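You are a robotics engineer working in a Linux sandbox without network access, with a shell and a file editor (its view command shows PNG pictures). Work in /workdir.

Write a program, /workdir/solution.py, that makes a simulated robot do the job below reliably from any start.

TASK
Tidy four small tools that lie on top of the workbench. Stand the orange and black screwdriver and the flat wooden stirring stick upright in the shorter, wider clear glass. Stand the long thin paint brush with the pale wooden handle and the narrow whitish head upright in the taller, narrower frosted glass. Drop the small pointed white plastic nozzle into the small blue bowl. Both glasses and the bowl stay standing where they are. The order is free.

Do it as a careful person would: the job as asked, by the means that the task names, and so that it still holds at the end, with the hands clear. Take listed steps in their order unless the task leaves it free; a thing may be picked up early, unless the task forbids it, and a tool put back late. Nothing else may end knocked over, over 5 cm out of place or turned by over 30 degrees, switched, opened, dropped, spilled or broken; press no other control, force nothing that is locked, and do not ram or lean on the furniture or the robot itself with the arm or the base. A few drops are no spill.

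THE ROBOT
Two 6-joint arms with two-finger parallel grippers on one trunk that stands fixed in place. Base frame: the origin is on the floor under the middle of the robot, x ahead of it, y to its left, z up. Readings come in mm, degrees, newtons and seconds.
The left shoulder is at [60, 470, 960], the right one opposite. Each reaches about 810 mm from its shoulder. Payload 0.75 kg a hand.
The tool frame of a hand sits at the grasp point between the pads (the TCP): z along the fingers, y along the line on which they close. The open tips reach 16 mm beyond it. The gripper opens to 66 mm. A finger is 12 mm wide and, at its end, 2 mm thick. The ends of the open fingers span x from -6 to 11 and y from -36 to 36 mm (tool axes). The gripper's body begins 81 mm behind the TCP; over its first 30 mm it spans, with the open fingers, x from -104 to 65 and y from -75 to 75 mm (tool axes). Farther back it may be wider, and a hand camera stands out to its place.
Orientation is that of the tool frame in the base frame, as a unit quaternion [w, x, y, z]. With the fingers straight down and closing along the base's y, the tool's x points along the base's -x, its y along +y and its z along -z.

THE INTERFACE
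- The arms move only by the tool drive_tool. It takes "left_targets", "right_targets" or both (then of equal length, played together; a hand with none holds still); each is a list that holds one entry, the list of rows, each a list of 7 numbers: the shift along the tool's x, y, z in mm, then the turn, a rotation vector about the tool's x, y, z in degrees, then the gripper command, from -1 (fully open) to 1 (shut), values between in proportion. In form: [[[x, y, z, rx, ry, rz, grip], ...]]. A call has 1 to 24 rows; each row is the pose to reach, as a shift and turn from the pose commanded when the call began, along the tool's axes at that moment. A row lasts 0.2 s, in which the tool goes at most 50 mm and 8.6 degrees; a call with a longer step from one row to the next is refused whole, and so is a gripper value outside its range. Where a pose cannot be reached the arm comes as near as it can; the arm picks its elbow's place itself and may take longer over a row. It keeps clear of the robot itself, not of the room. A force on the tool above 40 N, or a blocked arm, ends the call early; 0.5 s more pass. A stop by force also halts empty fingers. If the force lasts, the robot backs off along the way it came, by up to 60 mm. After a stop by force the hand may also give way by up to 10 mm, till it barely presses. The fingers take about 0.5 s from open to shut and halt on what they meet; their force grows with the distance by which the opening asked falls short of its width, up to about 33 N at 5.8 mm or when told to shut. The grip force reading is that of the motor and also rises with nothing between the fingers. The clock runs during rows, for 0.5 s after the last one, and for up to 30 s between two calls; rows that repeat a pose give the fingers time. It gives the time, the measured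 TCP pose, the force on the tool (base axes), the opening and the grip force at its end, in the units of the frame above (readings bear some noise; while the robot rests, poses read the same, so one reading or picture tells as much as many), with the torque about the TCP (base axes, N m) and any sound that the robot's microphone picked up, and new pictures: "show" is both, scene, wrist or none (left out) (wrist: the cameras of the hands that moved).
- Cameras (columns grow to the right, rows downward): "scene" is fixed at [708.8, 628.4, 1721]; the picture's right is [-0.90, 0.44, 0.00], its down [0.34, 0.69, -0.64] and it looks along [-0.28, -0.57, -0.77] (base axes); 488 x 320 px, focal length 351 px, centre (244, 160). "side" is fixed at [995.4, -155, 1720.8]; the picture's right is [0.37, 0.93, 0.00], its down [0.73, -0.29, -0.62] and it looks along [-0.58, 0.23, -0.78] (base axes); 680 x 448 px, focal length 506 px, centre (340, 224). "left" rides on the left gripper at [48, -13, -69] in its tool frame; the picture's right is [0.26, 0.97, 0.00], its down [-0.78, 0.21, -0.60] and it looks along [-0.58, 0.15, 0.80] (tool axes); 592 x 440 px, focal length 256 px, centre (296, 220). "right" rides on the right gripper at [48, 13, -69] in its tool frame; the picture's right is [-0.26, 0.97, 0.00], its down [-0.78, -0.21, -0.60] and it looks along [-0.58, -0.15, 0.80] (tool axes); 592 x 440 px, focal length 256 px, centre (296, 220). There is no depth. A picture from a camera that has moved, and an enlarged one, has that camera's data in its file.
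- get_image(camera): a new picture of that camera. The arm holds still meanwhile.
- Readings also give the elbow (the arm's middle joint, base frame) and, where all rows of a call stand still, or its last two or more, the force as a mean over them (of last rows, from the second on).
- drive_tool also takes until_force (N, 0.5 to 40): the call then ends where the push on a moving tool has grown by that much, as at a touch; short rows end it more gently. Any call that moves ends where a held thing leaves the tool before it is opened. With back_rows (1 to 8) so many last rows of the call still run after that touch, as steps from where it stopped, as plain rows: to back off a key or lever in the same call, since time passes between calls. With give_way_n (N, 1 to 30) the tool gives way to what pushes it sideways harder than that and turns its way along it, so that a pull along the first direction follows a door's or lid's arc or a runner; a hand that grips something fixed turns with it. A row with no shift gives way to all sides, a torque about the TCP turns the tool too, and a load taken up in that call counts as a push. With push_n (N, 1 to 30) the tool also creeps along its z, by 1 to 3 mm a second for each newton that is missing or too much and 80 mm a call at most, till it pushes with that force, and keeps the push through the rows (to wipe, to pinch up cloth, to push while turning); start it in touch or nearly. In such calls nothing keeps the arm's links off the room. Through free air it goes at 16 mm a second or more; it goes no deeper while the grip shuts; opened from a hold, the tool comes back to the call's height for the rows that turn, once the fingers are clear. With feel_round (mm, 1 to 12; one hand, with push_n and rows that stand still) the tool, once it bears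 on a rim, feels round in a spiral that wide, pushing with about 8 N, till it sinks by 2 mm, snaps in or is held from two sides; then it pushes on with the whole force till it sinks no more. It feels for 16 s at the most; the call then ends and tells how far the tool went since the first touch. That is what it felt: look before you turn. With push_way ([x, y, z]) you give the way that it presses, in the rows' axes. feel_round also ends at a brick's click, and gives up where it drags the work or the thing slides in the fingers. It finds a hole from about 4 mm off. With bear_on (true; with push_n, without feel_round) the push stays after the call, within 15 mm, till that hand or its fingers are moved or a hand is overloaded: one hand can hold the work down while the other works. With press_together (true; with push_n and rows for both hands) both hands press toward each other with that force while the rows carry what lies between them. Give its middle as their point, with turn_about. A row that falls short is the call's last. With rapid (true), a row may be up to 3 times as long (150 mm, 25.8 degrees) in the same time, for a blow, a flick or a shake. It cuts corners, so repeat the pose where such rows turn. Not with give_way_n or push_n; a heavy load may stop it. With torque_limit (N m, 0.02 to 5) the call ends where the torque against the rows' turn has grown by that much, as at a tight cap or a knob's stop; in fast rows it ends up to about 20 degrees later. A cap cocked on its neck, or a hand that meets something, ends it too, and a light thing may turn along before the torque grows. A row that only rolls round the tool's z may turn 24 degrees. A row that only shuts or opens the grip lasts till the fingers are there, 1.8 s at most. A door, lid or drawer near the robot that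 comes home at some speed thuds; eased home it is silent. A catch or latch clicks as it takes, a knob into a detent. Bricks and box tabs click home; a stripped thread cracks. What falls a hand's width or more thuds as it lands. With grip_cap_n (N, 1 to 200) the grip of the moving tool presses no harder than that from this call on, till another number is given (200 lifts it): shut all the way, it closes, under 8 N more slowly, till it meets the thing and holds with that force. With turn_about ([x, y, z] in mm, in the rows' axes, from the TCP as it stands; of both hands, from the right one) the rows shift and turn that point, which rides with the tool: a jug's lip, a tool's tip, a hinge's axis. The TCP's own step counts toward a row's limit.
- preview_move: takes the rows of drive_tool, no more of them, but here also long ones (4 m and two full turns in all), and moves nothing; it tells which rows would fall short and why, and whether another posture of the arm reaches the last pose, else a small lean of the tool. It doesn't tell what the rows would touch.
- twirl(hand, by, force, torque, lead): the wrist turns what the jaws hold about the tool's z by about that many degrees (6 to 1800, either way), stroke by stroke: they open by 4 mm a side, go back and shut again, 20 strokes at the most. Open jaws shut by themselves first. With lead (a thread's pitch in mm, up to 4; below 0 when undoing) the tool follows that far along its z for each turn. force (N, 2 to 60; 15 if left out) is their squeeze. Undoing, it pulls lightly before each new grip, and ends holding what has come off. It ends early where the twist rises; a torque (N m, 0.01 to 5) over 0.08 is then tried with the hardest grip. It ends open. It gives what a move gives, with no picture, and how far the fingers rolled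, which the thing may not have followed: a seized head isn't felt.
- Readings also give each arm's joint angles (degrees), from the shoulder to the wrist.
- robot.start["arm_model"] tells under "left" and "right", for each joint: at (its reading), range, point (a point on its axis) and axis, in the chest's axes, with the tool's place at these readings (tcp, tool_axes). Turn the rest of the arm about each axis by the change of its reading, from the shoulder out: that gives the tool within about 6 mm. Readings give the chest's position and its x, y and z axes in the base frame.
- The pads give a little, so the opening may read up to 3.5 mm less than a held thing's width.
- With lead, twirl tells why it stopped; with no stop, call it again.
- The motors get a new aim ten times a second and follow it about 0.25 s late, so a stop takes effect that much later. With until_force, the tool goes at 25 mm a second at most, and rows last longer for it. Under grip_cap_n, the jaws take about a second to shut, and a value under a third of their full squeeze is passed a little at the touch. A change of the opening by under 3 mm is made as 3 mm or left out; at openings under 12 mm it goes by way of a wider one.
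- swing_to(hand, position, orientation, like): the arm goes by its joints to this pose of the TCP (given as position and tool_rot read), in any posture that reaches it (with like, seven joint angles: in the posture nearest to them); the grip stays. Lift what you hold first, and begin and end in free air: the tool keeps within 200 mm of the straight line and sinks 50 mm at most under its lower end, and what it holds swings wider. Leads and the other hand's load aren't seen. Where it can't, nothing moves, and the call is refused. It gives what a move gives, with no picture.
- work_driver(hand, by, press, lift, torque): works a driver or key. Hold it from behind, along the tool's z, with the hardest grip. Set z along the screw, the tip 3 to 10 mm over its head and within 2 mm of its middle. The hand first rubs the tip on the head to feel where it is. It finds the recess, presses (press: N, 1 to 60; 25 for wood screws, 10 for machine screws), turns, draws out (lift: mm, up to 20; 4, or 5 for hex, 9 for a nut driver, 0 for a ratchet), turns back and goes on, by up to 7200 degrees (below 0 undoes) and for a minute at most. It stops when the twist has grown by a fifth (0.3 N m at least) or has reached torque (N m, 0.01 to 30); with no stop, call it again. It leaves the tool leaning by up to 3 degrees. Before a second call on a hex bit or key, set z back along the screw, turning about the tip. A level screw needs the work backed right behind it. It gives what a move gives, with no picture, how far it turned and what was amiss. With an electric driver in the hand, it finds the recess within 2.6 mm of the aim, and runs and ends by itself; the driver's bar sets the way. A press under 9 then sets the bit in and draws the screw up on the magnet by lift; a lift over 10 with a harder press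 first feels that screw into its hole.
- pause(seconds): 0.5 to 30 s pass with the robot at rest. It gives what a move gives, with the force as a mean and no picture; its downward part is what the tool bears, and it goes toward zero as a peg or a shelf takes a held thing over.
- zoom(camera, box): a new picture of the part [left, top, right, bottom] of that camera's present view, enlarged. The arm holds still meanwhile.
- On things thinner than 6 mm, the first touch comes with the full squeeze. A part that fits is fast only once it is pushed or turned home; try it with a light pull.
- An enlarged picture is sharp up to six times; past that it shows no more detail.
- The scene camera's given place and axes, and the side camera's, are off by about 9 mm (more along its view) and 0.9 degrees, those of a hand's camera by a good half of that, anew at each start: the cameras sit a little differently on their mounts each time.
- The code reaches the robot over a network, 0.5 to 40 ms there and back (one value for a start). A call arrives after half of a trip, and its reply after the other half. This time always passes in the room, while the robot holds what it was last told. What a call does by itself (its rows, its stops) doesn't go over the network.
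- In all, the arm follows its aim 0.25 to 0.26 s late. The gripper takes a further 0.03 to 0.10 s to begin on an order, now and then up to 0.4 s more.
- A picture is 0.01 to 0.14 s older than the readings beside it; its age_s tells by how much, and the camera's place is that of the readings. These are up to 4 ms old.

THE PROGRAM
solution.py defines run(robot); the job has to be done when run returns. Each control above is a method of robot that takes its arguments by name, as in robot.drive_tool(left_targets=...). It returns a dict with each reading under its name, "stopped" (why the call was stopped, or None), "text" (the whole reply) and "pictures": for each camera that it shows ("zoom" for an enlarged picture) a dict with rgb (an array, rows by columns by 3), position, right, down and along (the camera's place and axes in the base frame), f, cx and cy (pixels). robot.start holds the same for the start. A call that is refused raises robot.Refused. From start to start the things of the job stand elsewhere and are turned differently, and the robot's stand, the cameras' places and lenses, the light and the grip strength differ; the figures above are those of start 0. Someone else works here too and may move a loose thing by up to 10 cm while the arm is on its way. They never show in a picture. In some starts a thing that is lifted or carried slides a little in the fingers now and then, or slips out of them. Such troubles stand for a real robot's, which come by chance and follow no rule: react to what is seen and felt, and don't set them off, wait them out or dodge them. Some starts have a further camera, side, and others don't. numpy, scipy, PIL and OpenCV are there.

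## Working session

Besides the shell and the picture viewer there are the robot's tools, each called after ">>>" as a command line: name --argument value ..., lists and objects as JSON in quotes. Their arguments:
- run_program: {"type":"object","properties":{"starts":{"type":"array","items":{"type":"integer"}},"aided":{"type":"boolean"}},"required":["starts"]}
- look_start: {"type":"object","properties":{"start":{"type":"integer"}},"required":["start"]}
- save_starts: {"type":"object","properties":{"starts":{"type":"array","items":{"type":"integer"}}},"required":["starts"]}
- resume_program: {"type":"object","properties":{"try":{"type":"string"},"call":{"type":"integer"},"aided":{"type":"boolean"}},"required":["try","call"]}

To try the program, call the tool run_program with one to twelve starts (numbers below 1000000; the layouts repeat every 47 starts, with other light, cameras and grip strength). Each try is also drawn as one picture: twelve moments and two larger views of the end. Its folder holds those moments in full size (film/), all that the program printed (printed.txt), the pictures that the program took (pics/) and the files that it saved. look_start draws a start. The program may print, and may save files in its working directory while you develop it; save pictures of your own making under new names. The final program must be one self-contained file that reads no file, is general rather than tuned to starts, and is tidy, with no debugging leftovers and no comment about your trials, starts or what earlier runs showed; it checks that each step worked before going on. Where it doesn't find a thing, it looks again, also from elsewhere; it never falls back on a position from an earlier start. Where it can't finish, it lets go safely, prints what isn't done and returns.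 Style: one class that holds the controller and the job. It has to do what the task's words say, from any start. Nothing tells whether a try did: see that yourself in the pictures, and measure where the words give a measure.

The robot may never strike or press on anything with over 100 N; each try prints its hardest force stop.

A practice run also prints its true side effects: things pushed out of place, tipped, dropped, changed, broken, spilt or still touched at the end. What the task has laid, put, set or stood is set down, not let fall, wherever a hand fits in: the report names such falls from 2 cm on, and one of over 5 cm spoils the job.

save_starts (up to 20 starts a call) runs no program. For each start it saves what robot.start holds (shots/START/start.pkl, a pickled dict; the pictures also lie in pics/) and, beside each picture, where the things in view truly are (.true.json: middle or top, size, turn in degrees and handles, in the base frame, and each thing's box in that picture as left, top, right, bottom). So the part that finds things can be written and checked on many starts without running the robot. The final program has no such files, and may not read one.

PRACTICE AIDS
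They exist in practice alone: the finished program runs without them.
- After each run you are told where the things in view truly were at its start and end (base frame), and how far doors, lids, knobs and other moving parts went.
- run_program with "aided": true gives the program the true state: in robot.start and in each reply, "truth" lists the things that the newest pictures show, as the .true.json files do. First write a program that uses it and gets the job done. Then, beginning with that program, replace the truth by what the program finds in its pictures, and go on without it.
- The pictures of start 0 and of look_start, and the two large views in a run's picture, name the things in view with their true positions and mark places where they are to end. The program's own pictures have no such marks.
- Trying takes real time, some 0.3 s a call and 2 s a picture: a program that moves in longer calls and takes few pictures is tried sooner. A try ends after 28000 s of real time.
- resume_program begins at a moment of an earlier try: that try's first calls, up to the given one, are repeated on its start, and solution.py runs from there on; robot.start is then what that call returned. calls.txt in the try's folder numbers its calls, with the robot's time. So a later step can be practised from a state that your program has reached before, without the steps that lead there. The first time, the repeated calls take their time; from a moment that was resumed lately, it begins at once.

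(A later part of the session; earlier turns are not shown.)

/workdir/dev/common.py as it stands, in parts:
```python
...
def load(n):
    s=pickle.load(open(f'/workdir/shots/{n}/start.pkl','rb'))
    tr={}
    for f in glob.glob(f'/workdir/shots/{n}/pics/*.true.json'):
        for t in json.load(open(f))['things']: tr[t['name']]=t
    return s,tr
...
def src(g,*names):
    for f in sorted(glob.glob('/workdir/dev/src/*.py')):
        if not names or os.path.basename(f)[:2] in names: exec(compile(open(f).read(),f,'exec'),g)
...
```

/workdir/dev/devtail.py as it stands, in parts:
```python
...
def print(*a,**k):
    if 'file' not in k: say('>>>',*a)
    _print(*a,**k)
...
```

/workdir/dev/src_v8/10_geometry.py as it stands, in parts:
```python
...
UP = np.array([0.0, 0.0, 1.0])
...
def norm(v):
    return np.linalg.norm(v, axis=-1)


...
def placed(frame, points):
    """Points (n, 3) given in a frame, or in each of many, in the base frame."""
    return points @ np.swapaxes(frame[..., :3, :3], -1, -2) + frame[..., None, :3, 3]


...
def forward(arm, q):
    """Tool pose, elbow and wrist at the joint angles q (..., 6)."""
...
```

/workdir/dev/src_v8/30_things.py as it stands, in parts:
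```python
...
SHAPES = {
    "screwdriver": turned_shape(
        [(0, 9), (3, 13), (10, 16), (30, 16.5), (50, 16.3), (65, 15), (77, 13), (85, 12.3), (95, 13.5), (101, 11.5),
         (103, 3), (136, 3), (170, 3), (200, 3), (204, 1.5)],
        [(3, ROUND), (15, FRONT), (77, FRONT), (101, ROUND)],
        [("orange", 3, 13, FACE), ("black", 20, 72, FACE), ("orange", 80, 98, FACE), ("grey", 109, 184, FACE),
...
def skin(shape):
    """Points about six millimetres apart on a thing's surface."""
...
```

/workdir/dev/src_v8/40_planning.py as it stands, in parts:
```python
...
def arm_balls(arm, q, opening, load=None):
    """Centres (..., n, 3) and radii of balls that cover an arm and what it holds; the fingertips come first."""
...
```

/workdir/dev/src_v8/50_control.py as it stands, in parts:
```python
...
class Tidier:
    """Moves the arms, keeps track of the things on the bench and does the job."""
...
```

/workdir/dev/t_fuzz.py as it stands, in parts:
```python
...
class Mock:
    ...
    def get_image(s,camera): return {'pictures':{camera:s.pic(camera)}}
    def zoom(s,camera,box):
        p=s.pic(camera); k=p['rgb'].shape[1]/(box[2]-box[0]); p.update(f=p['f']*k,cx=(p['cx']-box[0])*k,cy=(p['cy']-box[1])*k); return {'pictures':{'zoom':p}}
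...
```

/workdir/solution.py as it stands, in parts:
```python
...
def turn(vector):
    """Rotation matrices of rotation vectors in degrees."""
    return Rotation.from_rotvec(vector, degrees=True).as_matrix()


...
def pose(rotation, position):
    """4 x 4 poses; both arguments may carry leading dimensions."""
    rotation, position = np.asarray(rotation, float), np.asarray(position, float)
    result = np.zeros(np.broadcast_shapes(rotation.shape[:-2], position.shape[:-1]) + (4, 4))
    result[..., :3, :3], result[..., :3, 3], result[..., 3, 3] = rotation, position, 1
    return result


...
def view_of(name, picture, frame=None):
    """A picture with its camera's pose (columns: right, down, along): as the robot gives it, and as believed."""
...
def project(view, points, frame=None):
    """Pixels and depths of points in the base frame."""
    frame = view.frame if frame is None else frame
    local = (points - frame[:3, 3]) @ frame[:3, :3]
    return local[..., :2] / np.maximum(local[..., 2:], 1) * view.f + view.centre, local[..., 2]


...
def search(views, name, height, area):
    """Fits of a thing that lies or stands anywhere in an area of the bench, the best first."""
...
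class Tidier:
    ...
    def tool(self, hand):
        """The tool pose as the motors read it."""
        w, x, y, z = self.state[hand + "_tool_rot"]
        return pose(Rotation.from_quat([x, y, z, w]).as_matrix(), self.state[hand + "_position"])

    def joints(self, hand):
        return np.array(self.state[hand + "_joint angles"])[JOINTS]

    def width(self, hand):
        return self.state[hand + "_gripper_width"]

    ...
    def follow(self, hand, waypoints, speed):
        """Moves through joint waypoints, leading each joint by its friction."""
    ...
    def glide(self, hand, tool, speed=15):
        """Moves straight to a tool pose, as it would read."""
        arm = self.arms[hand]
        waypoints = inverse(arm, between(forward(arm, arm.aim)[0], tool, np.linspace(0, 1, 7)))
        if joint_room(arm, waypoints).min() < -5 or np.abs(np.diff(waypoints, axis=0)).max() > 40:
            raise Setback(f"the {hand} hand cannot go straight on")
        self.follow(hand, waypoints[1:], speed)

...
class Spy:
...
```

```bash
cd /workdir/dev; cat > t_1414.py <<'E'
from common import *
src(globals())
class R: start=load(4)[0]
T=Tidier(R); a=T.arms['right']; l=T.arms['left']
d=pickle.load(open('../runs/025_start1414/k023_load.pkl','rb')); F=d['frame']
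q0=np.array([50.5,36.8,49.9,-7.3,88.8,50.4]); q1=np.array([36.4,19.5,51.5,29.0,70.9,68.9])
t0=forward(a,q0)[0]; print(t0[:3,3],forward(a,q1)[0][:3,3]); L=np.linalg.inv(t0)@F
lb=arm_balls(l,np.array([43.1,16.9,60.4,-6.2,80.6,-11.4]),66)
for s in np.linspace(0,1,11):
    t=forward(a,q0+s*(q1-q0))[0]; W=t@L; P=placed(W,skin(SHAPES['stick']))
    sd=np.array([635,20,0])+np.outer(np.linspace(891,1096,40),UP)
    print(round(s,1),'tcp',t[:3,3],'foot',W[:3,3],'top',W[:3,3]+280*W[:3,2],'x',W[:3,0].round(2).tolist(),'screw %.0f'%cKDTree(sd).query(P)[0].min(),'left %.0f'%(norm(P[:,None]-lb[0])-lb[1]).min())
E
python t_1414.py
```

```text
[424.7 -67.6 984.2] [ 452.9  -66.8 1185.7]
0.0 tcp [424.7 -67.6 984.2] foot [601.3 -67.  971.3] top [321.3 -63.2 969.8] x [-0.01, 0.01, 1.0] screw 82 left 203
0.1 tcp [428.1 -64.8 999.3] foot [604.4 -71.6 984.1] top [325.  -54.1 986.6] x [0.0, -0.08, 1.0] screw 85 left 189
0.2 tcp [ 431.6  -62.3 1015.6] foot [607.1 -76.3 997.4] top [ 329.   -45.5 1005.3] x [0.01, -0.17, 0.98] screw 89 left 176
0.3 tcp [ 434.9  -60.2 1033.1] foot [ 609.4  -81.  1011.3] top [ 333.2  -37.6 1025.9] x [0.01, -0.26, 0.97] screw 93 left 162
0.4 tcp [ 438.2  -58.7 1051.8] foot [ 611.2  -85.8 1025.7] top [ 337.6  -30.7 1048.2] x [0.01, -0.35, 0.94] screw 97 left 148
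0.5 tcp [ 441.3  -57.9 1071.7] foot [ 612.5  -90.7 1040.5] top [ 342.2  -24.9 1072.1] x [0.0, -0.43, 0.9] screw 102 left 135
0.6 tcp [ 444.3  -57.8 1092.7] foot [ 613.4  -95.6 1055.9] top [ 346.9  -20.4 1097.7] x [-0.01, -0.51, 0.86] screw 107 left 121
0.7 tcp [ 447.   -58.6 1114.7] foot [ 613.6 -100.5 1071.8] top [ 351.5  -17.4 1124.6] x [-0.02, -0.58, 0.81] screw 111 left 112
0.8 tcp [ 449.4  -60.3 1137.6] foot [ 613.3 -105.4 1088.2] top [ 356.   -16.1 1152.9] x [-0.04, -0.65, 0.76] screw 116 left 104
0.9 tcp [ 451.4  -63.  1161.3] foot [ 612.5 -110.3 1105. ] top [ 360.2  -16.5 1182.2] x [-0.05, -0.72, 0.69] screw 124 left 103
1.0 tcp [ 452.9  -66.8 1185.7] foot [ 611.  -115.2 1122.4] top [ 364.1  -18.7 1212.5] x [-0.07, -0.78, 0.63] screw 134 left 94
```

```bash
cd /workdir/dev; cp ../solution.py /tmp/solution_dev_v8.py; cat > mk1414.py <<'E'
import sys
from common import load
st=load(4)[0]
open('/workdir/solution.py','a').write(f'''
def run(robot):
    spy=Spy.__new__(Spy); spy.r=robot; spy.Refused=robot.Refused
    spy.start={{"arm_model":{st['arm_model']!r},"chest position":{list(st['chest position'])!r},**robot.pause(seconds=0.5)}}
    spy.start['pictures']={{c:robot.get_image(camera=c)['pictures'][c] for c in ('scene','left','right')}}
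    T=Tidier(spy); a=T.arms['right']; a.opening=0; ims=[]
    def look():
        ims.append(robot.zoom(camera='right',box=[200,150,400,300])['pictures']['zoom']['rgb']); print(len(ims),T.state['t'],T.width('right'),T.state['right_finger_force'],T.state['right_position'])
    q0=T.joints('right'); q1=np.array([36.4,19.5,51.5,29.0,70.9,68.9]); look()
    try:
        for s in {sys.argv[1]}:
            T.follow('right',[q0+s*(q1-q0)],30); look()
    except Setback as e: print(e); look()
    ims=[cv2.resize(i,(400,300)) for i in ims]; ims+=[ims[0]*0]*(-len(ims)%3)
    cv2.imwrite('seq.png',np.vstack([np.hstack(ims[k:k+3]) for k in range(0,len(ims),3)])[...,::-1])
''')
E
python mk1414.py "(0.25,0.5,0.75,1.0,1.3)"
```

```text
(no output)
```

>>> resume_program --try "025_start1414" --call 215 --aided true

```text
start 1414: the program ran to its end; ended at 221 s after 11 calls; force stops 0; side effects: stirring stick is still touched; picture: runs/026_start1414/film.png
truly, at the start (base frame, mm): sash brush middle [459.0, 310.0, 922.0], turned -178.0 degrees; frosted glass middle [569.0, 239.0, 938.0], turned 2.0 degrees; cross screwdriver middle [474.0, 127.0, 895.0], turned -153.0 degrees; drinking glass middle [636.0, 13.0, 929.0], turned 12.0 degrees; stirring stick middle [475.0, -63.0, 882.0], turned 0.0 degrees; cartridge nozzle middle [562.0, -115.0, 887.0], turned -165.0 degrees; small bowl middle [734.0, -149.0, 902.0], turned 77.0 degrees; cordless driver bit middle [420.0, 362.0, 908.0], turned to -0.5 degrees (shut 0.0, open 360.0); cordless driver direction switch middle [546.0, 348.0, 907.0], slid to 0.0 (shut 0.0, open 14.0)
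truly, at the end (base frame, mm): sash brush middle [460.0, 310.0, 922.0], turned -178.0 degrees; frosted glass middle [569.0, 239.0, 938.0], turned 2.0 degrees; cross screwdriver middle [635.0, 20.0, 993.0], turned 137.0 degrees; drinking glass middle [636.0, 13.0, 929.0], turned 12.0 degrees; stirring stick middle [275.0, -1.0, 875.0], turned 1.0 degrees; cartridge nozzle middle [728.0, -152.0, 892.0], turned -172.0 degrees; small bowl middle [734.0, -149.0, 902.0], turned 77.0 degrees; cordless driver bit middle [420.0, 362.0, 908.0], turned to -0.5 degrees (shut 0.0, open 360.0); cordless driver direction switch middle [546.0, 348.0, 907.0], slid to 0.0 (shut 0.0, open 14.0); cordless driver middle [509.0, 435.0, 909.0], turned -170.0 degrees; cordless driver trigger middle [497.0, 426.0, 909.0], slid to -0.0 (shut 0.0, open 8.0)
truly, parts that move: cordless driver bit turns from 0 (shut) to 360 (open) degrees: -0.5 at the start, -0.5 to -0.5 on the way, -0.5 at the end; cordless driver direction switch slides from 0 (shut) to 14 (open) mm: 0 at the start, 0 to 0 on the way, 0 at the end; cordless driver trigger slides from 0 (shut) to 8 (open) mm: -0 at the start, -0 to -0 on the way, -0 at the end; battery pack A latch turns from 0 (shut) to 60 (open) degrees: 0 at the start, 0 to 0 on the way, 0 at the end; heat gun switch slides from 0 (shut) to 14 (open) mm: 0 at the start, 0 to 0 on the way, 0 at the end
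1 216.1 22.8 33.2 [425.0, -67.6, 988.5]
2 217.7 22.8 32.8 [432.0, -62.5, 1047.8]
3 219.2 22.8 33.4 [438.9, -61.1, 1092.2]
the right hand was stopped: stopped in row 5 (right hand): the held thing left the tool; the commanded pose is now the measured one
4 221.4 0.0 22.5 [445.1, -64.6, 1147.2]
```

View /workdir/runs/026_start1414/seq.png

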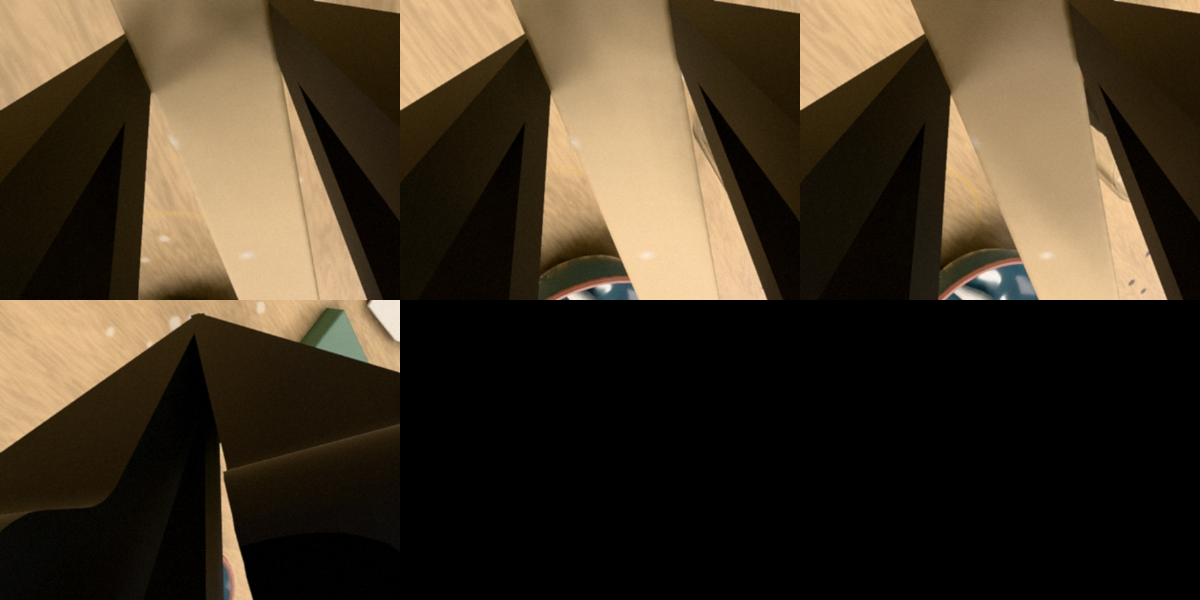

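```bash
cd /workdir/dev; cp /tmp/solution_dev_v8.py ../solution.py; sed -e "s/T.follow('right',\[q0+s\*(q1-q0)\],30)/T.glide('right',shifted(forward(a,q0)[0],np.array(s,float)),30)/" mk1414.py > mk1414b.py; python mk1414b.py "((0,0,50),(0,0,100),(0,0,130),(0,0,160),(0,0,200),(0,-100,200),(0,-100,50),(0,0,0))"
```

```text
(no output)
```

>>> resume_program --try "025_start1414" --call 215 --aided true

```text
start 1414: the program ran to its end; ended at 218 s after 8 calls; force stops 0; side effects: stirring stick is still touched; picture: runs/027_start1414/film.png
truly, at the start (base frame, mm): sash brush middle [459.0, 310.0, 922.0], turned -178.0 degrees; frosted glass middle [569.0, 239.0, 938.0], turned 2.0 degrees; cross screwdriver middle [474.0, 127.0, 895.0], turned -153.0 degrees; drinking glass middle [636.0, 13.0, 929.0], turned 12.0 degrees; stirring stick middle [475.0, -63.0, 882.0], turned 0.0 degrees; cartridge nozzle middle [562.0, -115.0, 887.0], turned -165.0 degrees; small bowl middle [734.0, -149.0, 902.0], turned 77.0 degrees; cordless driver bit middle [420.0, 362.0, 908.0], turned to -0.5 degrees (shut 0.0, open 360.0); cordless driver direction switch middle [546.0, 348.0, 907.0], slid to 0.0 (shut 0.0, open 14.0)
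truly, at the end (base frame, mm): sash brush middle [460.0, 310.0, 922.0], turned -178.0 degrees; frosted glass middle [569.0, 239.0, 938.0], turned 2.0 degrees; cross screwdriver middle [635.0, 20.0, 993.0], turned 137.0 degrees; drinking glass middle [636.0, 13.0, 929.0], turned 12.0 degrees; stirring stick middle [456.0, -64.0, 1046.0], turned -1.0 degrees; cartridge nozzle middle [728.0, -152.0, 892.0], turned -172.0 degrees; small bowl middle [734.0, -149.0, 902.0], turned 77.0 degrees; cordless driver bit middle [420.0, 362.0, 908.0], turned to -0.5 degrees (shut 0.0, open 360.0); cordless driver direction switch middle [546.0, 348.0, 907.0], slid to 0.0 (shut 0.0, open 14.0); cordless driver middle [509.0, 435.0, 909.0], turned -170.0 degrees; cordless driver trigger middle [497.0, 426.0, 909.0], slid to -0.0 (shut 0.0, open 8.0)
truly, parts that move: cordless driver bit turns from 0 (shut) to 360 (open) degrees: -0.5 at the start, -0.5 to -0.5 on the way, -0.5 at the end; cordless driver direction switch slides from 0 (shut) to 14 (open) mm: 0 at the start, 0 to 0 on the way, 0 at the end; cordless driver trigger slides from 0 (shut) to 8 (open) mm: -0 at the start, -0 to -0 on the way, -0 at the end
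1 216.1 22.8 32.8 [425.0, -67.4, 988.5]
2 217.7 22.8 33.4 [422.6, -68.7, 1058.5]
the right hand cannot go straight on
3 217.7 22.8 33.4 [422.6, -68.7, 1058.5]
```

```bash
cd /workdir/dev; cp /tmp/solution_dev_v8.py ../solution.py; python mk1414b.py "((0,0,50),(0,-50,50),(0,-100,50),(0,-150,50),(0,-50,50),(0,-150,50),(0,0,50),(0,0,0))"
```

```text
(no output)
```

>>> resume_program --try "025_start1414" --call 215 --aided true

```text
start 1414: the program ran to its end; ended at 229 s after 21 calls; force stops 0; side effects: stirring stick is still touched; picture: runs/028_start1414/film.png
truly, at the start (base frame, mm): sash brush middle [459.0, 310.0, 922.0], turned -178.0 degrees; frosted glass middle [569.0, 239.0, 938.0], turned 2.0 degrees; cross screwdriver middle [474.0, 127.0, 895.0], turned -153.0 degrees; drinking glass middle [636.0, 13.0, 929.0], turned 12.0 degrees; stirring stick middle [475.0, -63.0, 882.0], turned 0.0 degrees; cartridge nozzle middle [562.0, -115.0, 887.0], turned -165.0 degrees; small bowl middle [734.0, -149.0, 902.0], turned 77.0 degrees; cordless driver bit middle [420.0, 362.0, 908.0], turned to -0.5 degrees (shut 0.0, open 360.0); cordless driver direction switch middle [546.0, 348.0, 907.0], slid to 0.0 (shut 0.0, open 14.0)
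truly, at the end (base frame, mm): sash brush middle [460.0, 310.0, 922.0], turned -178.0 degrees; frosted glass middle [569.0, 239.0, 938.0], turned 2.0 degrees; cross screwdriver middle [635.0, 20.0, 993.0], turned 137.0 degrees; drinking glass middle [636.0, 13.0, 929.0], turned 12.0 degrees; stirring stick middle [457.0, -62.0, 994.0], turned 0.0 degrees; cartridge nozzle middle [728.0, -152.0, 892.0], turned -172.0 degrees; small bowl middle [734.0, -149.0, 902.0], turned 77.0 degrees; cordless driver bit middle [420.0, 362.0, 908.0], turned to -0.5 degrees (shut 0.0, open 360.0); cordless driver direction switch middle [546.0, 348.0, 907.0], slid to 0.0 (shut 0.0, open 14.0); cordless driver middle [509.0, 435.0, 909.0], turned -170.0 degrees; cordless driver trigger middle [497.0, 426.0, 909.0], slid to -0.0 (shut 0.0, open 8.0)
truly, parts that move: cordless driver bit turns from 0 (shut) to 360 (open) degrees: -0.5 at the start, -0.5 to -0.5 on the way, -0.5 at the end; cordless driver direction switch slides from 0 (shut) to 14 (open) mm: 0 at the start, 0 to 0 on the way, 0 at the end; cordless driver trigger slides from 0 (shut) to 8 (open) mm: -0 at the start, -0 to -0 on the way, -0 at the end
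1 216.1 22.8 32.8 [425.0, -67.4, 988.5]
2 217.7 22.8 33.4 [422.6, -68.7, 1058.5]
3 219.2 22.8 33.2 [423.3, -118.2, 1057.5]
4 220.6 22.8 33.0 [424.0, -167.9, 1054.4]
5 221.9 22.8 33.6 [424.6, -218.0, 1051.4]
6 223.7 22.8 33.3 [422.5, -119.7, 1056.7]
7 225.4 22.8 33.0 [423.7, -218.2, 1051.3]
8 227.8 22.8 32.8 [422.0, -68.9, 1058.7]
9 229.3 22.8 32.8 [424.2, -66.7, 1009.4]
```

```bash
cd /workdir/dev; cat > mk1414c.py <<'E'
import sys
from common import load
st=load(4)[0]
open('/workdir/solution.py','a').write(f'''
def run(robot):
    spy=Spy.__new__(Spy); spy.r=robot; spy.Refused=robot.Refused
    spy.start={{"arm_model":{st['arm_model']!r},"chest position":{list(st['chest position'])!r},**robot.pause(seconds=0.5)}}
    spy.start['pictures']={{c:robot.get_image(camera=c)['pictures'][c] for c in ('scene','side','left','right')}}
    T=Tidier(spy); a=T.arms['right']; a.opening=0; ims=[]
    def look():
        tip=(T.tool('right')@[0,0,14,1])[:3]
        for c in ('side','scene','left'):
            v=view_of(c,robot.get_image(camera=c)['pictures'][c]); p,d=project(v,tip[None]); h=45*v.f/d[0]; p=np.clip(p[0],h,np.array(v.rgb.shape[1::-1])-h)
            ims.append(robot.zoom(camera=c,box=[*(p-h).tolist(),*(p+h).tolist()])['pictures']['zoom']['rgb'])
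        print(len(ims)//3,T.state['t'],T.width('right'),T.state['right_finger_force'],T.state['right_position'])
    t0=T.tool('right'); look()
    try:
        for dz,r in {sys.argv[1]}:
            T.glide('right',pose(turn(np.array(r,float))@t0[:3,:3],t0[:3,3]+[0,0,dz]),30); look()
    except Setback as e: print(e); look()
    ims=[cv2.resize(i,(260,260)) for i in ims]
    cv2.imwrite('seq.png',np.hstack([np.vstack(ims[k:k+3]) for k in range(0,len(ims),3)])[...,::-1])
''')
E
cp /tmp/solution_dev_v8.py ../solution.py; python mk1414c.py "((30,(20,0,0)),(30,(35,0,0)),(30,(50,0,0)),(30,(60,10,0)))"
```

```text
(no output)
```

>>> resume_program --try "025_start1414" --call 215 --aided true

```text
start 1414: the program ran to its end; ended at 223 s after 39 calls; force stops 0; side effects: stirring stick is still touched; picture: runs/029_start1414/film.png
truly, at the start (base frame, mm): sash brush middle [459.0, 310.0, 922.0], turned -178.0 degrees; frosted glass middle [569.0, 239.0, 938.0], turned 2.0 degrees; cross screwdriver middle [474.0, 127.0, 895.0], turned -153.0 degrees; drinking glass middle [636.0, 13.0, 929.0], turned 12.0 degrees; stirring stick middle [475.0, -63.0, 882.0], turned 0.0 degrees; cartridge nozzle middle [562.0, -115.0, 887.0], turned -165.0 degrees; small bowl middle [734.0, -149.0, 902.0], turned 77.0 degrees; cordless driver bit middle [420.0, 362.0, 908.0], turned to -0.5 degrees (shut 0.0, open 360.0); cordless driver direction switch middle [546.0, 348.0, 907.0], slid to 0.0 (shut 0.0, open 14.0)
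truly, at the end (base frame, mm): sash brush middle [460.0, 310.0, 922.0], turned -178.0 degrees; frosted glass middle [569.0, 239.0, 938.0], turned 2.0 degrees; cross screwdriver middle [635.0, 20.0, 993.0], turned 137.0 degrees; drinking glass middle [636.0, 13.0, 929.0], turned 12.0 degrees; stirring stick middle [454.0, -50.0, 1021.0], turned 9.0 degrees; cartridge nozzle middle [728.0, -152.0, 892.0], turned -172.0 degrees; small bowl middle [734.0, -149.0, 902.0], turned 77.0 degrees; cordless driver bit middle [420.0, 362.0, 908.0], turned to -0.5 degrees (shut 0.0, open 360.0); cordless driver direction switch middle [546.0, 348.0, 907.0], slid to 0.0 (shut 0.0, open 14.0); cordless driver middle [509.0, 435.0, 909.0], turned -170.0 degrees; cordless driver trigger middle [497.0, 426.0, 909.0], slid to -0.0 (shut 0.0, open 8.0)
truly, parts that move: cordless driver bit turns from 0 (shut) to 360 (open) degrees: -0.5 at the start, -0.5 to -0.5 on the way, -0.5 at the end; cordless driver direction switch slides from 0 (shut) to 14 (open) mm: 0 at the start, 0 to 0 on the way, 0 at the end; cordless driver trigger slides from 0 (shut) to 8 (open) mm: -0 at the start, -0 to -0 on the way, -0 at the end
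1 216.1 22.8 32.8 [425.0, -67.4, 988.5]
2 218.0 22.8 33.4 [425.2, -68.8, 1037.1]
3 219.7 22.8 33.2 [424.9, -69.3, 1035.9]
4 221.6 22.8 33.2 [425.3, -68.9, 1034.4]
5 223.2 22.8 33.4 [423.8, -70.0, 1035.6]
```

View /workdir/runs/029_start1414/seq.png

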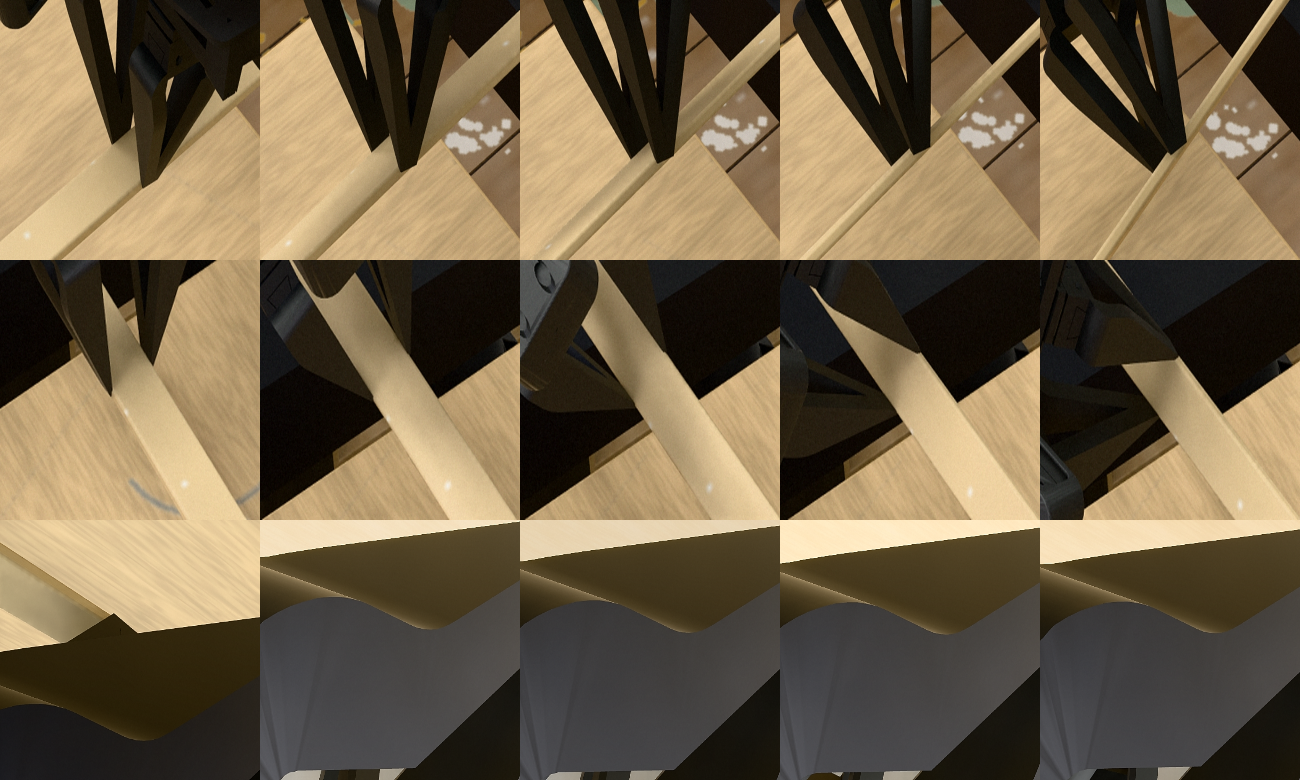

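```bash
cd /workdir/dev; cp /tmp/solution_dev_v8.py ../solution.py
cat > t_sl.py <<'E'
import glob,re,numpy as np
for f in sorted(glob.glob('../runs/0*/dev.log')):
    if not 13<=int(f.split('/')[2][:3])<=25: continue
    name=None;k=0
    for l in open(f):
        if 'PICK' in l: name=l.split('PICK ')[1].strip(); k=0
        m=re.search(r' load (\w+) (\d+) \w+ q ([\d. -]+) d \[([^\]]*)\] \[([^\]]*)\] foot \[([^\]]*)\]',l)
        if m:
            d=np.array(m[4].split(),float); r=np.array(m[5].split(),float); k+=1
            if abs(d[2])>=6 or (k>2 and np.abs(d).max()>=7) or (name=='stick' and abs(d[0])>=9): print(f.split('/')[2],name,k,m[1],m[3],d,r,'foot',m[6])
E
python t_sl.py
```

```text
013_start10 stick 2 True 0.64 [-10.   1.   1.] [ 0.  3. -1.] foot -20. -18. 127.
013_start10 stick 4 True 0.64 [ 1. -0. -6.] [-0. -0.  1.] foot -19.  -9.  78.
013_start11 stick 1 True 0.64 [-1.  2.  6.] [ 1. -0. -0.] foot 134. -76.  73.
013_start2 stick 1 True 0.45 0.44 [10. -6. -4.] [-1. -3.  0.] foot -232.  147.   88.
013_start2 stick 2 True 0.59 [-15.   2.   8.] [ 1.  4. -0.] foot  -9. -18. 135.
014_start13 screwdriver 4 True 0.62 [3. 9. 0.] [ 2. -0. -0.] foot 10. -1. 85.
014_start13 stick 1 True 0.54 [-4. -7.  7.] [-2.  1. -0.] foot -40. -97.  66.
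014_start14 brush 4 True 0.49 0.52 [ -7. -15. -13.] [ 1. -1. -0.] foot -5. 20. 81.
014_start15 stick 3 True 0.48 0.52 [-2.  1. 10.] [ 0.  0. -7.] foot -22.  15. 145.
014_start15 stick 4 True 0.46 0.50 [-8. -0.  3.] [ 0.  2. -5.] foot -11.  10.  86.
014_start15 stick 5 False 0.46 0.51 [  0.  -0. -15.] [-0.  1. 11.] foot -17.  12.  69.
014_start16 nozzle 2 True 0.50 [ 0. -3. -7.] [ 0.  0. -0.] foot   7.  27. 118.
014_start16 brush 2 True 0.48 0.54 [ 12. -22. -14.] [-1.  1. -0.] foot -27.  16. 137.
014_start16 brush 7 True 0.20 0.50 [-10.  24.  23.] [ 1. -1. -0.] foot -29. -26. 167.
014_start51 stick 1 True 0.61 [-10.  -2.   0.] [-0.  2. -0.] foot -38. -81.  72.
014_start51 stick 2 True 0.56 [-9.  3. -0.] [0. 4. 0.] foot  -9.  -6. 136.
015_start19 stick 2 True 0.67 [-11.   2.  -0.] [-0.  3.  0.] foot  -9.  -5. 138.
015_start23 brush 3 True 0.56 [ 2. -3.  6.] [-0.  0. -0.] foot  -3.   5. 152.
015_start23 stick 2 True 0.64 [-9. 18.  3.] [ 3.  3. -1.] foot -27.  -3. 142.
015_start23 stick 3 True 0.62 [ 12. -18.   0.] [-3. -3.  0.] foot -23.  17. 147.
015_start25 screwdriver 2 True 0.57 [ 5.  5. -6.] [-0. -2.  0.] foot   8.   6. 133.
015_start62 screwdriver 3 True 0.57 [-4. -0. -6.] [-1.  1. -0.] foot  10.   1. 136.
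015_start63 stick 2 True 0.62 [-14.   2.   0.] [0. 4. 1.] foot  -2.   9. 145.
015_start68 brush 3 True 0.46 0.46 [-10.  -1.   3.] [-0.  4. -0.] foot   5.  11. 155.
016_start24 screwdriver 5 True 0.60 [ 0. -1. -6.] [-0. -0.  0.] foot  8. -2. 80.
016_start27 stick 2 True 0.57 [-32.  -1.   1.] [-0.  7.  1.] foot  -6. -16. 126.
016_start28 screwdriver 2 True 0.62 [ -0.   1. -11.] [-2.  1.  0.] foot  18.  -9. 154.
016_start28 screwdriver 3 True 0.66 [ 0. -2. 12.] [ 2. -0.  0.] foot   8.   3. 135.
016_start30 stick 2 True 0.63 [-9.  1. -1.] [-0.  3.  0.] foot  -6. -11. 142.
016_start32 stick 2 True 0.58 [-14.   2.   1.] [ 1.  4. -0.] foot  -6.  -8. 144.
017_start27 stick 2 True 0.57 [-11.  -1.  -0.] [-1.  3. -1.] foot -19. -27. 126.
017_start69 brush 2 True 0.47 0.48 [-2.  3.  7.] [-1.  2.  0.] foot  -4.   9. 156.
017_start69 screwdriver 4 True 0.04 0.59 [20. -2. -7.] [ 0.  3. -0.] foot   9.   0. 111.
017_start69 screwdriver 5 True 0.25 0.64 [-22.   1.  -2.] [ 0. -2. -0.] foot  9.  2. 76.
017_start75 stick 1 True 0.48 0.48 [-10.   2.   2.] [1. 3. 0.] foot -188. -193.   70.
017_start77 screwdriver 2 True 0.60 [10. -5. -9.] [-1. -4. -0.] foot   5.  11. 126.
017_start77 stick 2 True 0.62 [-17.   1.  -0.] [-0.  4.  0.] foot  -1.  -1. 141.
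018_start104 stick 2 False 0.53 [-45.  -2.   3.] [-0. 13.  2.] foot   8. -17. 140.
018_start104 stick 3 True 0.56 [12.  1. -2.] [ 0. -3.  1.] foot   0.  25. 152.
018_start108 stick 1 True 0.51 [-11.   0.   0.] [-1.  2.  0.] foot 101. -52.  45.
018_start99 stick 2 True 0.53 [-16.  -1.  -1.] [-0.  4.  1.] foot -14.  13. 134.
019_start940 stick 2 True 0.51 [-20.   2.   0.] [ 1.  6. -1.] foot  -6.  14. 142.
019_start942 screwdriver 2 True 0.34 0.64 [ 2. 16. -7.] [-1. -5. -0.] foot  -8.  -2. 129.
019_start942 stick 2 True 0.44 0.44 [-12.   1.   1.] [-0.  3. -0.] foot -17.   5. 139.
019_start944 nozzle 3 True 0.49 [-7. -2.  1.] [-0. -0. -0.] foot 13. 14. 85.
019_start946 stick 1 True 0.59 [12.  8. -0.] [ 2. -4.  0.] foot  56. -53.  73.
019_start946 stick 2 True 0.58 [-20.  -1.   1.] [-0.  6. -1.] foot -10.   6. 139.
019_start947 stick 2 True 0.49 0.49 [-16. -18.   2.] [-3.  4. -0.] foot  -4.  18. 141.
019_start948 screwdriver 2 True 0.05 0.61 [-5. 28. 13.] [4. 5. 0.] foot  10. -27. 150.
019_start948 screwdriver 3 True 0.56 [  8.  -3. -11.] [-1. -6.  0.] foot  12.   3. 139.
019_start951 stick 2 True 0.60 [-15.  -2.   0.] [-1.  4. -0.] foot   0. -19. 136.
019_start952 stick 2 True 0.62 [-15.  -0.   1.] [-0.  4. -2.] foot   4.  -7. 143.
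020_start948 screwdriver 2 True 0.10 0.58 [-3. 26. 11.] [ 2.  5. -0.] foot  10. -25. 147.
020_start948 screwdriver 3 True 0.43 0.57 [ 7. -3. -9.] [-1. -7. -0.] foot  13.   2. 139.
022_start956 stick 1 True 0.61 [-15.  -1.   2.] [-0.  4. -0.] foot  130. -106.   64.
023_start1175 nozzle 1 True 0.75 [-0. -1. -8.] [ 0. -0. -0.] foot -192.    5.   76.
023_start1192 nozzle 1 True 0.61 [  0.  -1. -10.] [ 0. -0.  0.] foot -166.  -49.   76.
024_start1182 stick 3 True 0.55 [15.  5.  1.] [ 1. -3. -1.] foot -42.  12. 135.
024_start1182 stick 6 True 0.48 0.55 [ 1.  3. 19.] [ 0. -0.  0.] foot -22.  11.  98.
024_start1182 stick 7 True 0.45 0.52 [ 2. -1. 23.] [-1. -0.  0.] foot -22.  12.  97.
024_start1182 stick 8 True 0.44 0.55 [-1. -2. 27.] [-1.  0.  1.] foot -22.  13.  98.
024_start1182 stick 9 True 0.40 0.52 [-4. -2. 34.] [-1.  1. -1.] foot -22.  10.  99.
024_start1182 brush 3 True 0.61 [ 9.  3. -0.] [ 1. -3.  0.] foot  -6.  15. 153.
025_start1417 stick 2 True 0.67 [-17.  -1.  -0.] [-0.  4. -1.] foot   1.  14. 140.
025_start1431 stick 1 True 0.62 [-9.  0.  2.] [-0.  3.  0.] foot -67. -74.  74.
025_start1431 stick 2 True 0.60 [-15.   0.  -1.] [-0.  4.  1.] foot  -6.   5. 140.
```

```bash
cd /workdir; awk '/PICK stick/{c++} c==2' runs/024_start1182/dev.log | grep -v "align\|has_moved" | head -34 | cut -c1-200; grep -h " load " runs/014_start15/dev.log | sed -n 1,30p | cut -c1-150 | grep "w2[23]"
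```

```text
[185 t182 c50] PICK stick
[186 t186 c50]   travel left [372.7 -31.4 964.6] q [ 69.7  40.   56.2 -38.8  72.9  80.9] free 65
[188 t188 c50]   settle left 1 [ 0.9 -2.4  4.6] [ 0.7 -0.7 -0.3] 0.5 F [ 1.6 -5.8  5.6] trim [ 0.   0.   0.5 -0.2 -0.2  0.4]
[193 t191 c50]   settle left 1 [ 1.4 -1.   4.3] [0.6 0.  0.5] 0.4 F [-7.6 16.3 -0.1] trim [ 0.   0.3  0.5  0.  -0.1  0.3]
[197 t193 c51]   grip left 42 -> 41.9 0.0 tcp [412.7 -25.3 921.6]
[199 t195 c51]   settle left 1 [-2.7 -1.9  3.7] [-1.1 -2.4  3.4] 0.3 F [-11.7  20.1   3.3] trim [-0.2  0.8  0.2 -0.1 -0.   0.3]
[200 t197 c51]   grip left 0 -> 22.7 33.3 tcp [440.  -24.2 897.1]
[204 t199 c52]   load True 23 eci q 0.65 d [-4.  5.  3.] [1. 0. 0.] foot [  66. -152.   59.] err [ 0.  1. -4.] w22.7
[204 t199 c52] PUT
[205 t203 c52]   travel right [ 374.3 -141.2 1174.7] q [ 44.    7.7  61.    5.1  88.9 -23.8] free 65
[211 t213 c53]   travel left [ 508.3  187.  1292.9] q [  41.5   11.4   47.7  -27.3   68.2 -154.1] free 20
[213 t215 c53]   settle left 1 [ 0.1 -1.4  1.7] [ 1.4 -0.3 -0.3] 0.3 F [ 13.3 -13.4  14.5] trim [ 0.  -0.1  0.3 -0.1  0.   0. ]
[220 t215 c54]   load True 24 ecii q 0.58 d [ 5. -0. -3.] [-0. -1. -1.] foot [-20.  29. 136.] err [ 1. -1.  2.] w22.7
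[223 t218 c54]   settle left 2 [ 2.2 -1.6 -5.3] [0.3 1.5 1.3] 0.2 F [ 6. -7.  2.] trim [ 0.  -0.5  0.2 -0.2  0.  -0.1]
[230 t218 c55]   load True 25 ecii q 0.55 d [15.  5.  1.] [ 1. -3. -1.] foot [-42.  12. 135.] err [ 2. -3.  1.] w22.7
[231 t221 c55]   settle left 0 [-0.2 -0.6 -0.3] [-0.2 -0.6 -0.3] 0.3 F [ 14.4 -13.6  15.1] trim [ 0.  -0.5  0.2 -0.2  0.  -0.1]
[238 t221 c56]   load True 26 ecii q 0.56 d [-0.  4. -1.] [ 0.  0. -1.] foot [-27.  12. 133.] err [ 2. -2.  1.] w22.7
[239 t223 c56]   settle left 0 [-0.2  0.8 -0.6] [-0.2  0.8 -0.6] 0.3 F [ 14.4 -14.4  13. ] trim [ 0.  -0.5  0.2 -0.2  0.  -0.1]
[246 t223 c57]   load True 27 ecii q 0.55 d [ 0.  4. -3.] [ 0.  0. -1.] foot [-23.  11. 108.] err [ 2. -3. -1.] w22.7
[250 t228 c57]   settle left 3 [-6.1  5.4 20.4] [-0.5  1.3  1.4] 0.3 F [-8.2  7.2 11.2] trim [ 0.   2.5  0.5  0.7  1.1 -0. ]
[256 t228 c59]   load True 28 ecii q 0.48 0.55 d [ 1.  3. 19.] [ 0. -0.  0.] foot [-22.  11.  98.] err [ 3. -2. -1.] w22.7
[258 t232 c59]   settle left 1 [-2.3 -0.4  8.4] [ 1.1 -1.1 -1.1] 0.1 F [-8.1  3.2 14.7] trim [-0.3  2.7  1.   0.9  0.9  0.1]
[264 t232 c62]   load True 29 ecii q 0.45 0.52 d [ 2. -1. 23.] [-1. -0.  0.] foot [-22.  12.  97.] err [ 2. -2. -1.] w22.7
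[268 t238 c62]   settle left 3 [-0.4  0.9  4.1] [ 0.7  0.2 -3.1] 0.2 F [ 6.5 -6.9 20.7] trim [-0.1  2.8  1.1  0.4  0.8  0.6]
[274 t238 c64]   load True 30 ecii q 0.44 0.55 d [-1. -2. 27.] [-1.  0.  1.] foot [-22.  13.  98.] err [ 2. -2. -1.] w22.7
[278 t244 c64]   settle left 3 [-0.4  1.3  4.6] [ 0.7 -1.  -9.4] 1.4 F [-4.8  3.1  0.4] trim [0.  2.3 0.5 0.4 0.6 0.3]
[284 t244 c67]   load True 31 ecii q 0.40 0.52 d [-4. -2. 34.] [-1.  1. -1.] foot [-22.  10.  99.] err [ 2. -2. -1.] w22.7
[288 t251 c67]   settle left 3 [  1.7  -0.7 -19.4] [-0.7 -0.6 -1.6] 0.4 F [ 1.6 -0.2 -7.5] trim [ 0.  -0.1 -0.1 -0.1  0.6  0.1]
[293 t251 c68]   load True 32 ecii q 0.53 d [-5.  0.  2.] [-0.  1.  0.] foot [-9.  1. 33.] err [ 2. -2.  0.] w22.7
[294 t253 c68]   settle left 0 [-1.3  0.4  1.1] [-1.3  0.4  1.1] 0.4 F [-11.    9.9  -5.2] trim [ 0.  -0.1 -0.1 -0.1  0.6  0.1]
[299 t253 c69]   load True 33 ecii q 0.53 d [-1.  0. -3.] [-1.  1. -0.] foot [-13.   6.  29.] err [ 2. -2. -1.] w22.7
[300 t256 c69]   settle left 0 [-0.5  1.3  1.1] [-0.5  1.3  1.1] 0.2 F [ 1.2 -2.2  6. ] trim [ 0.  -0.1 -0.1 -0.1  0.6  0.1]
[301 t258 c69]   grip left 42 -> 41.6 0.0 tcp [ 541.2  176.  1074.4]
[304 t267 c69]   travel left [ 250.  470. 1200.] q [  0.  -25.2  86.7   0.  118.4   0. ] free 65
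[328 t352 c73]   load True 49 ec q 0.59 d [ 5. -1. -0.] [-1. -2.  0.] foot [ -93. -101.   72.] err [ 3.  2. -1.] w22.8
[341 t367 c75]   load True 50 eci q 0.53 d [-6. -1.  3.] [-0.  2. -3.] foot [-23.  20. 140.] err [ 3. -1.  3.] w22.8
[347 t370 c77]   load True 51 eci q 0.48 0.52 d [-2.  1. 10.] [ 0.  0. -7.] foot [-22.  15. 145.] err [ 3.  0. 13.] w22.8
[357 t376 c79]   load True 52 eci q 0.46 0.50 d [-8. -0.  3.] [ 0.  2. -5.] foot [-11.  10.  86.] err [ 4.  0. 15.] w22.8
[364 t379 c81]   load False 53 eci q 0.46 0.51 d [  0.  -0. -15.] [-0.  1. 11.] foot [-17.  12.  69.] err [3. 0. 1.] w22.8
[379 t402 c83]   load True 54 eci q 0.56 d [-1.  1.  0.] [-0.  0.  1.] foot [-16.  15. 146.] err [ 3. -0.  1.] w22.8
[385 t404 c83]   load True 55 eci q 0.55 d [ 1. -0. -3.] [ 0. -1.  1.] foot [-21.  20. 132.] err [ 3. -1. -1.] w22.8
[391 t406 c84]   load True 56 eci q 0.52 d [-2.  1.  4.] [0. 1. 1.] foot [-20.  18. 138.] err [ 3. -1.  2.] w22.8
[400 t410 c85]   load True 57 eci q 0.53 d [ 1. -1. -3.] [-0. -0. -0.] foot [-15.  14.  82.] err [ 3. -0. -1.] w22.8
[409 t415 c86]   load True 58 eci q 0.51 d [ 1. -0.  1.] [-0. -0.  0.] foot [-7.  9. 31.] err [ 3. -1. -0.] w22.8
```

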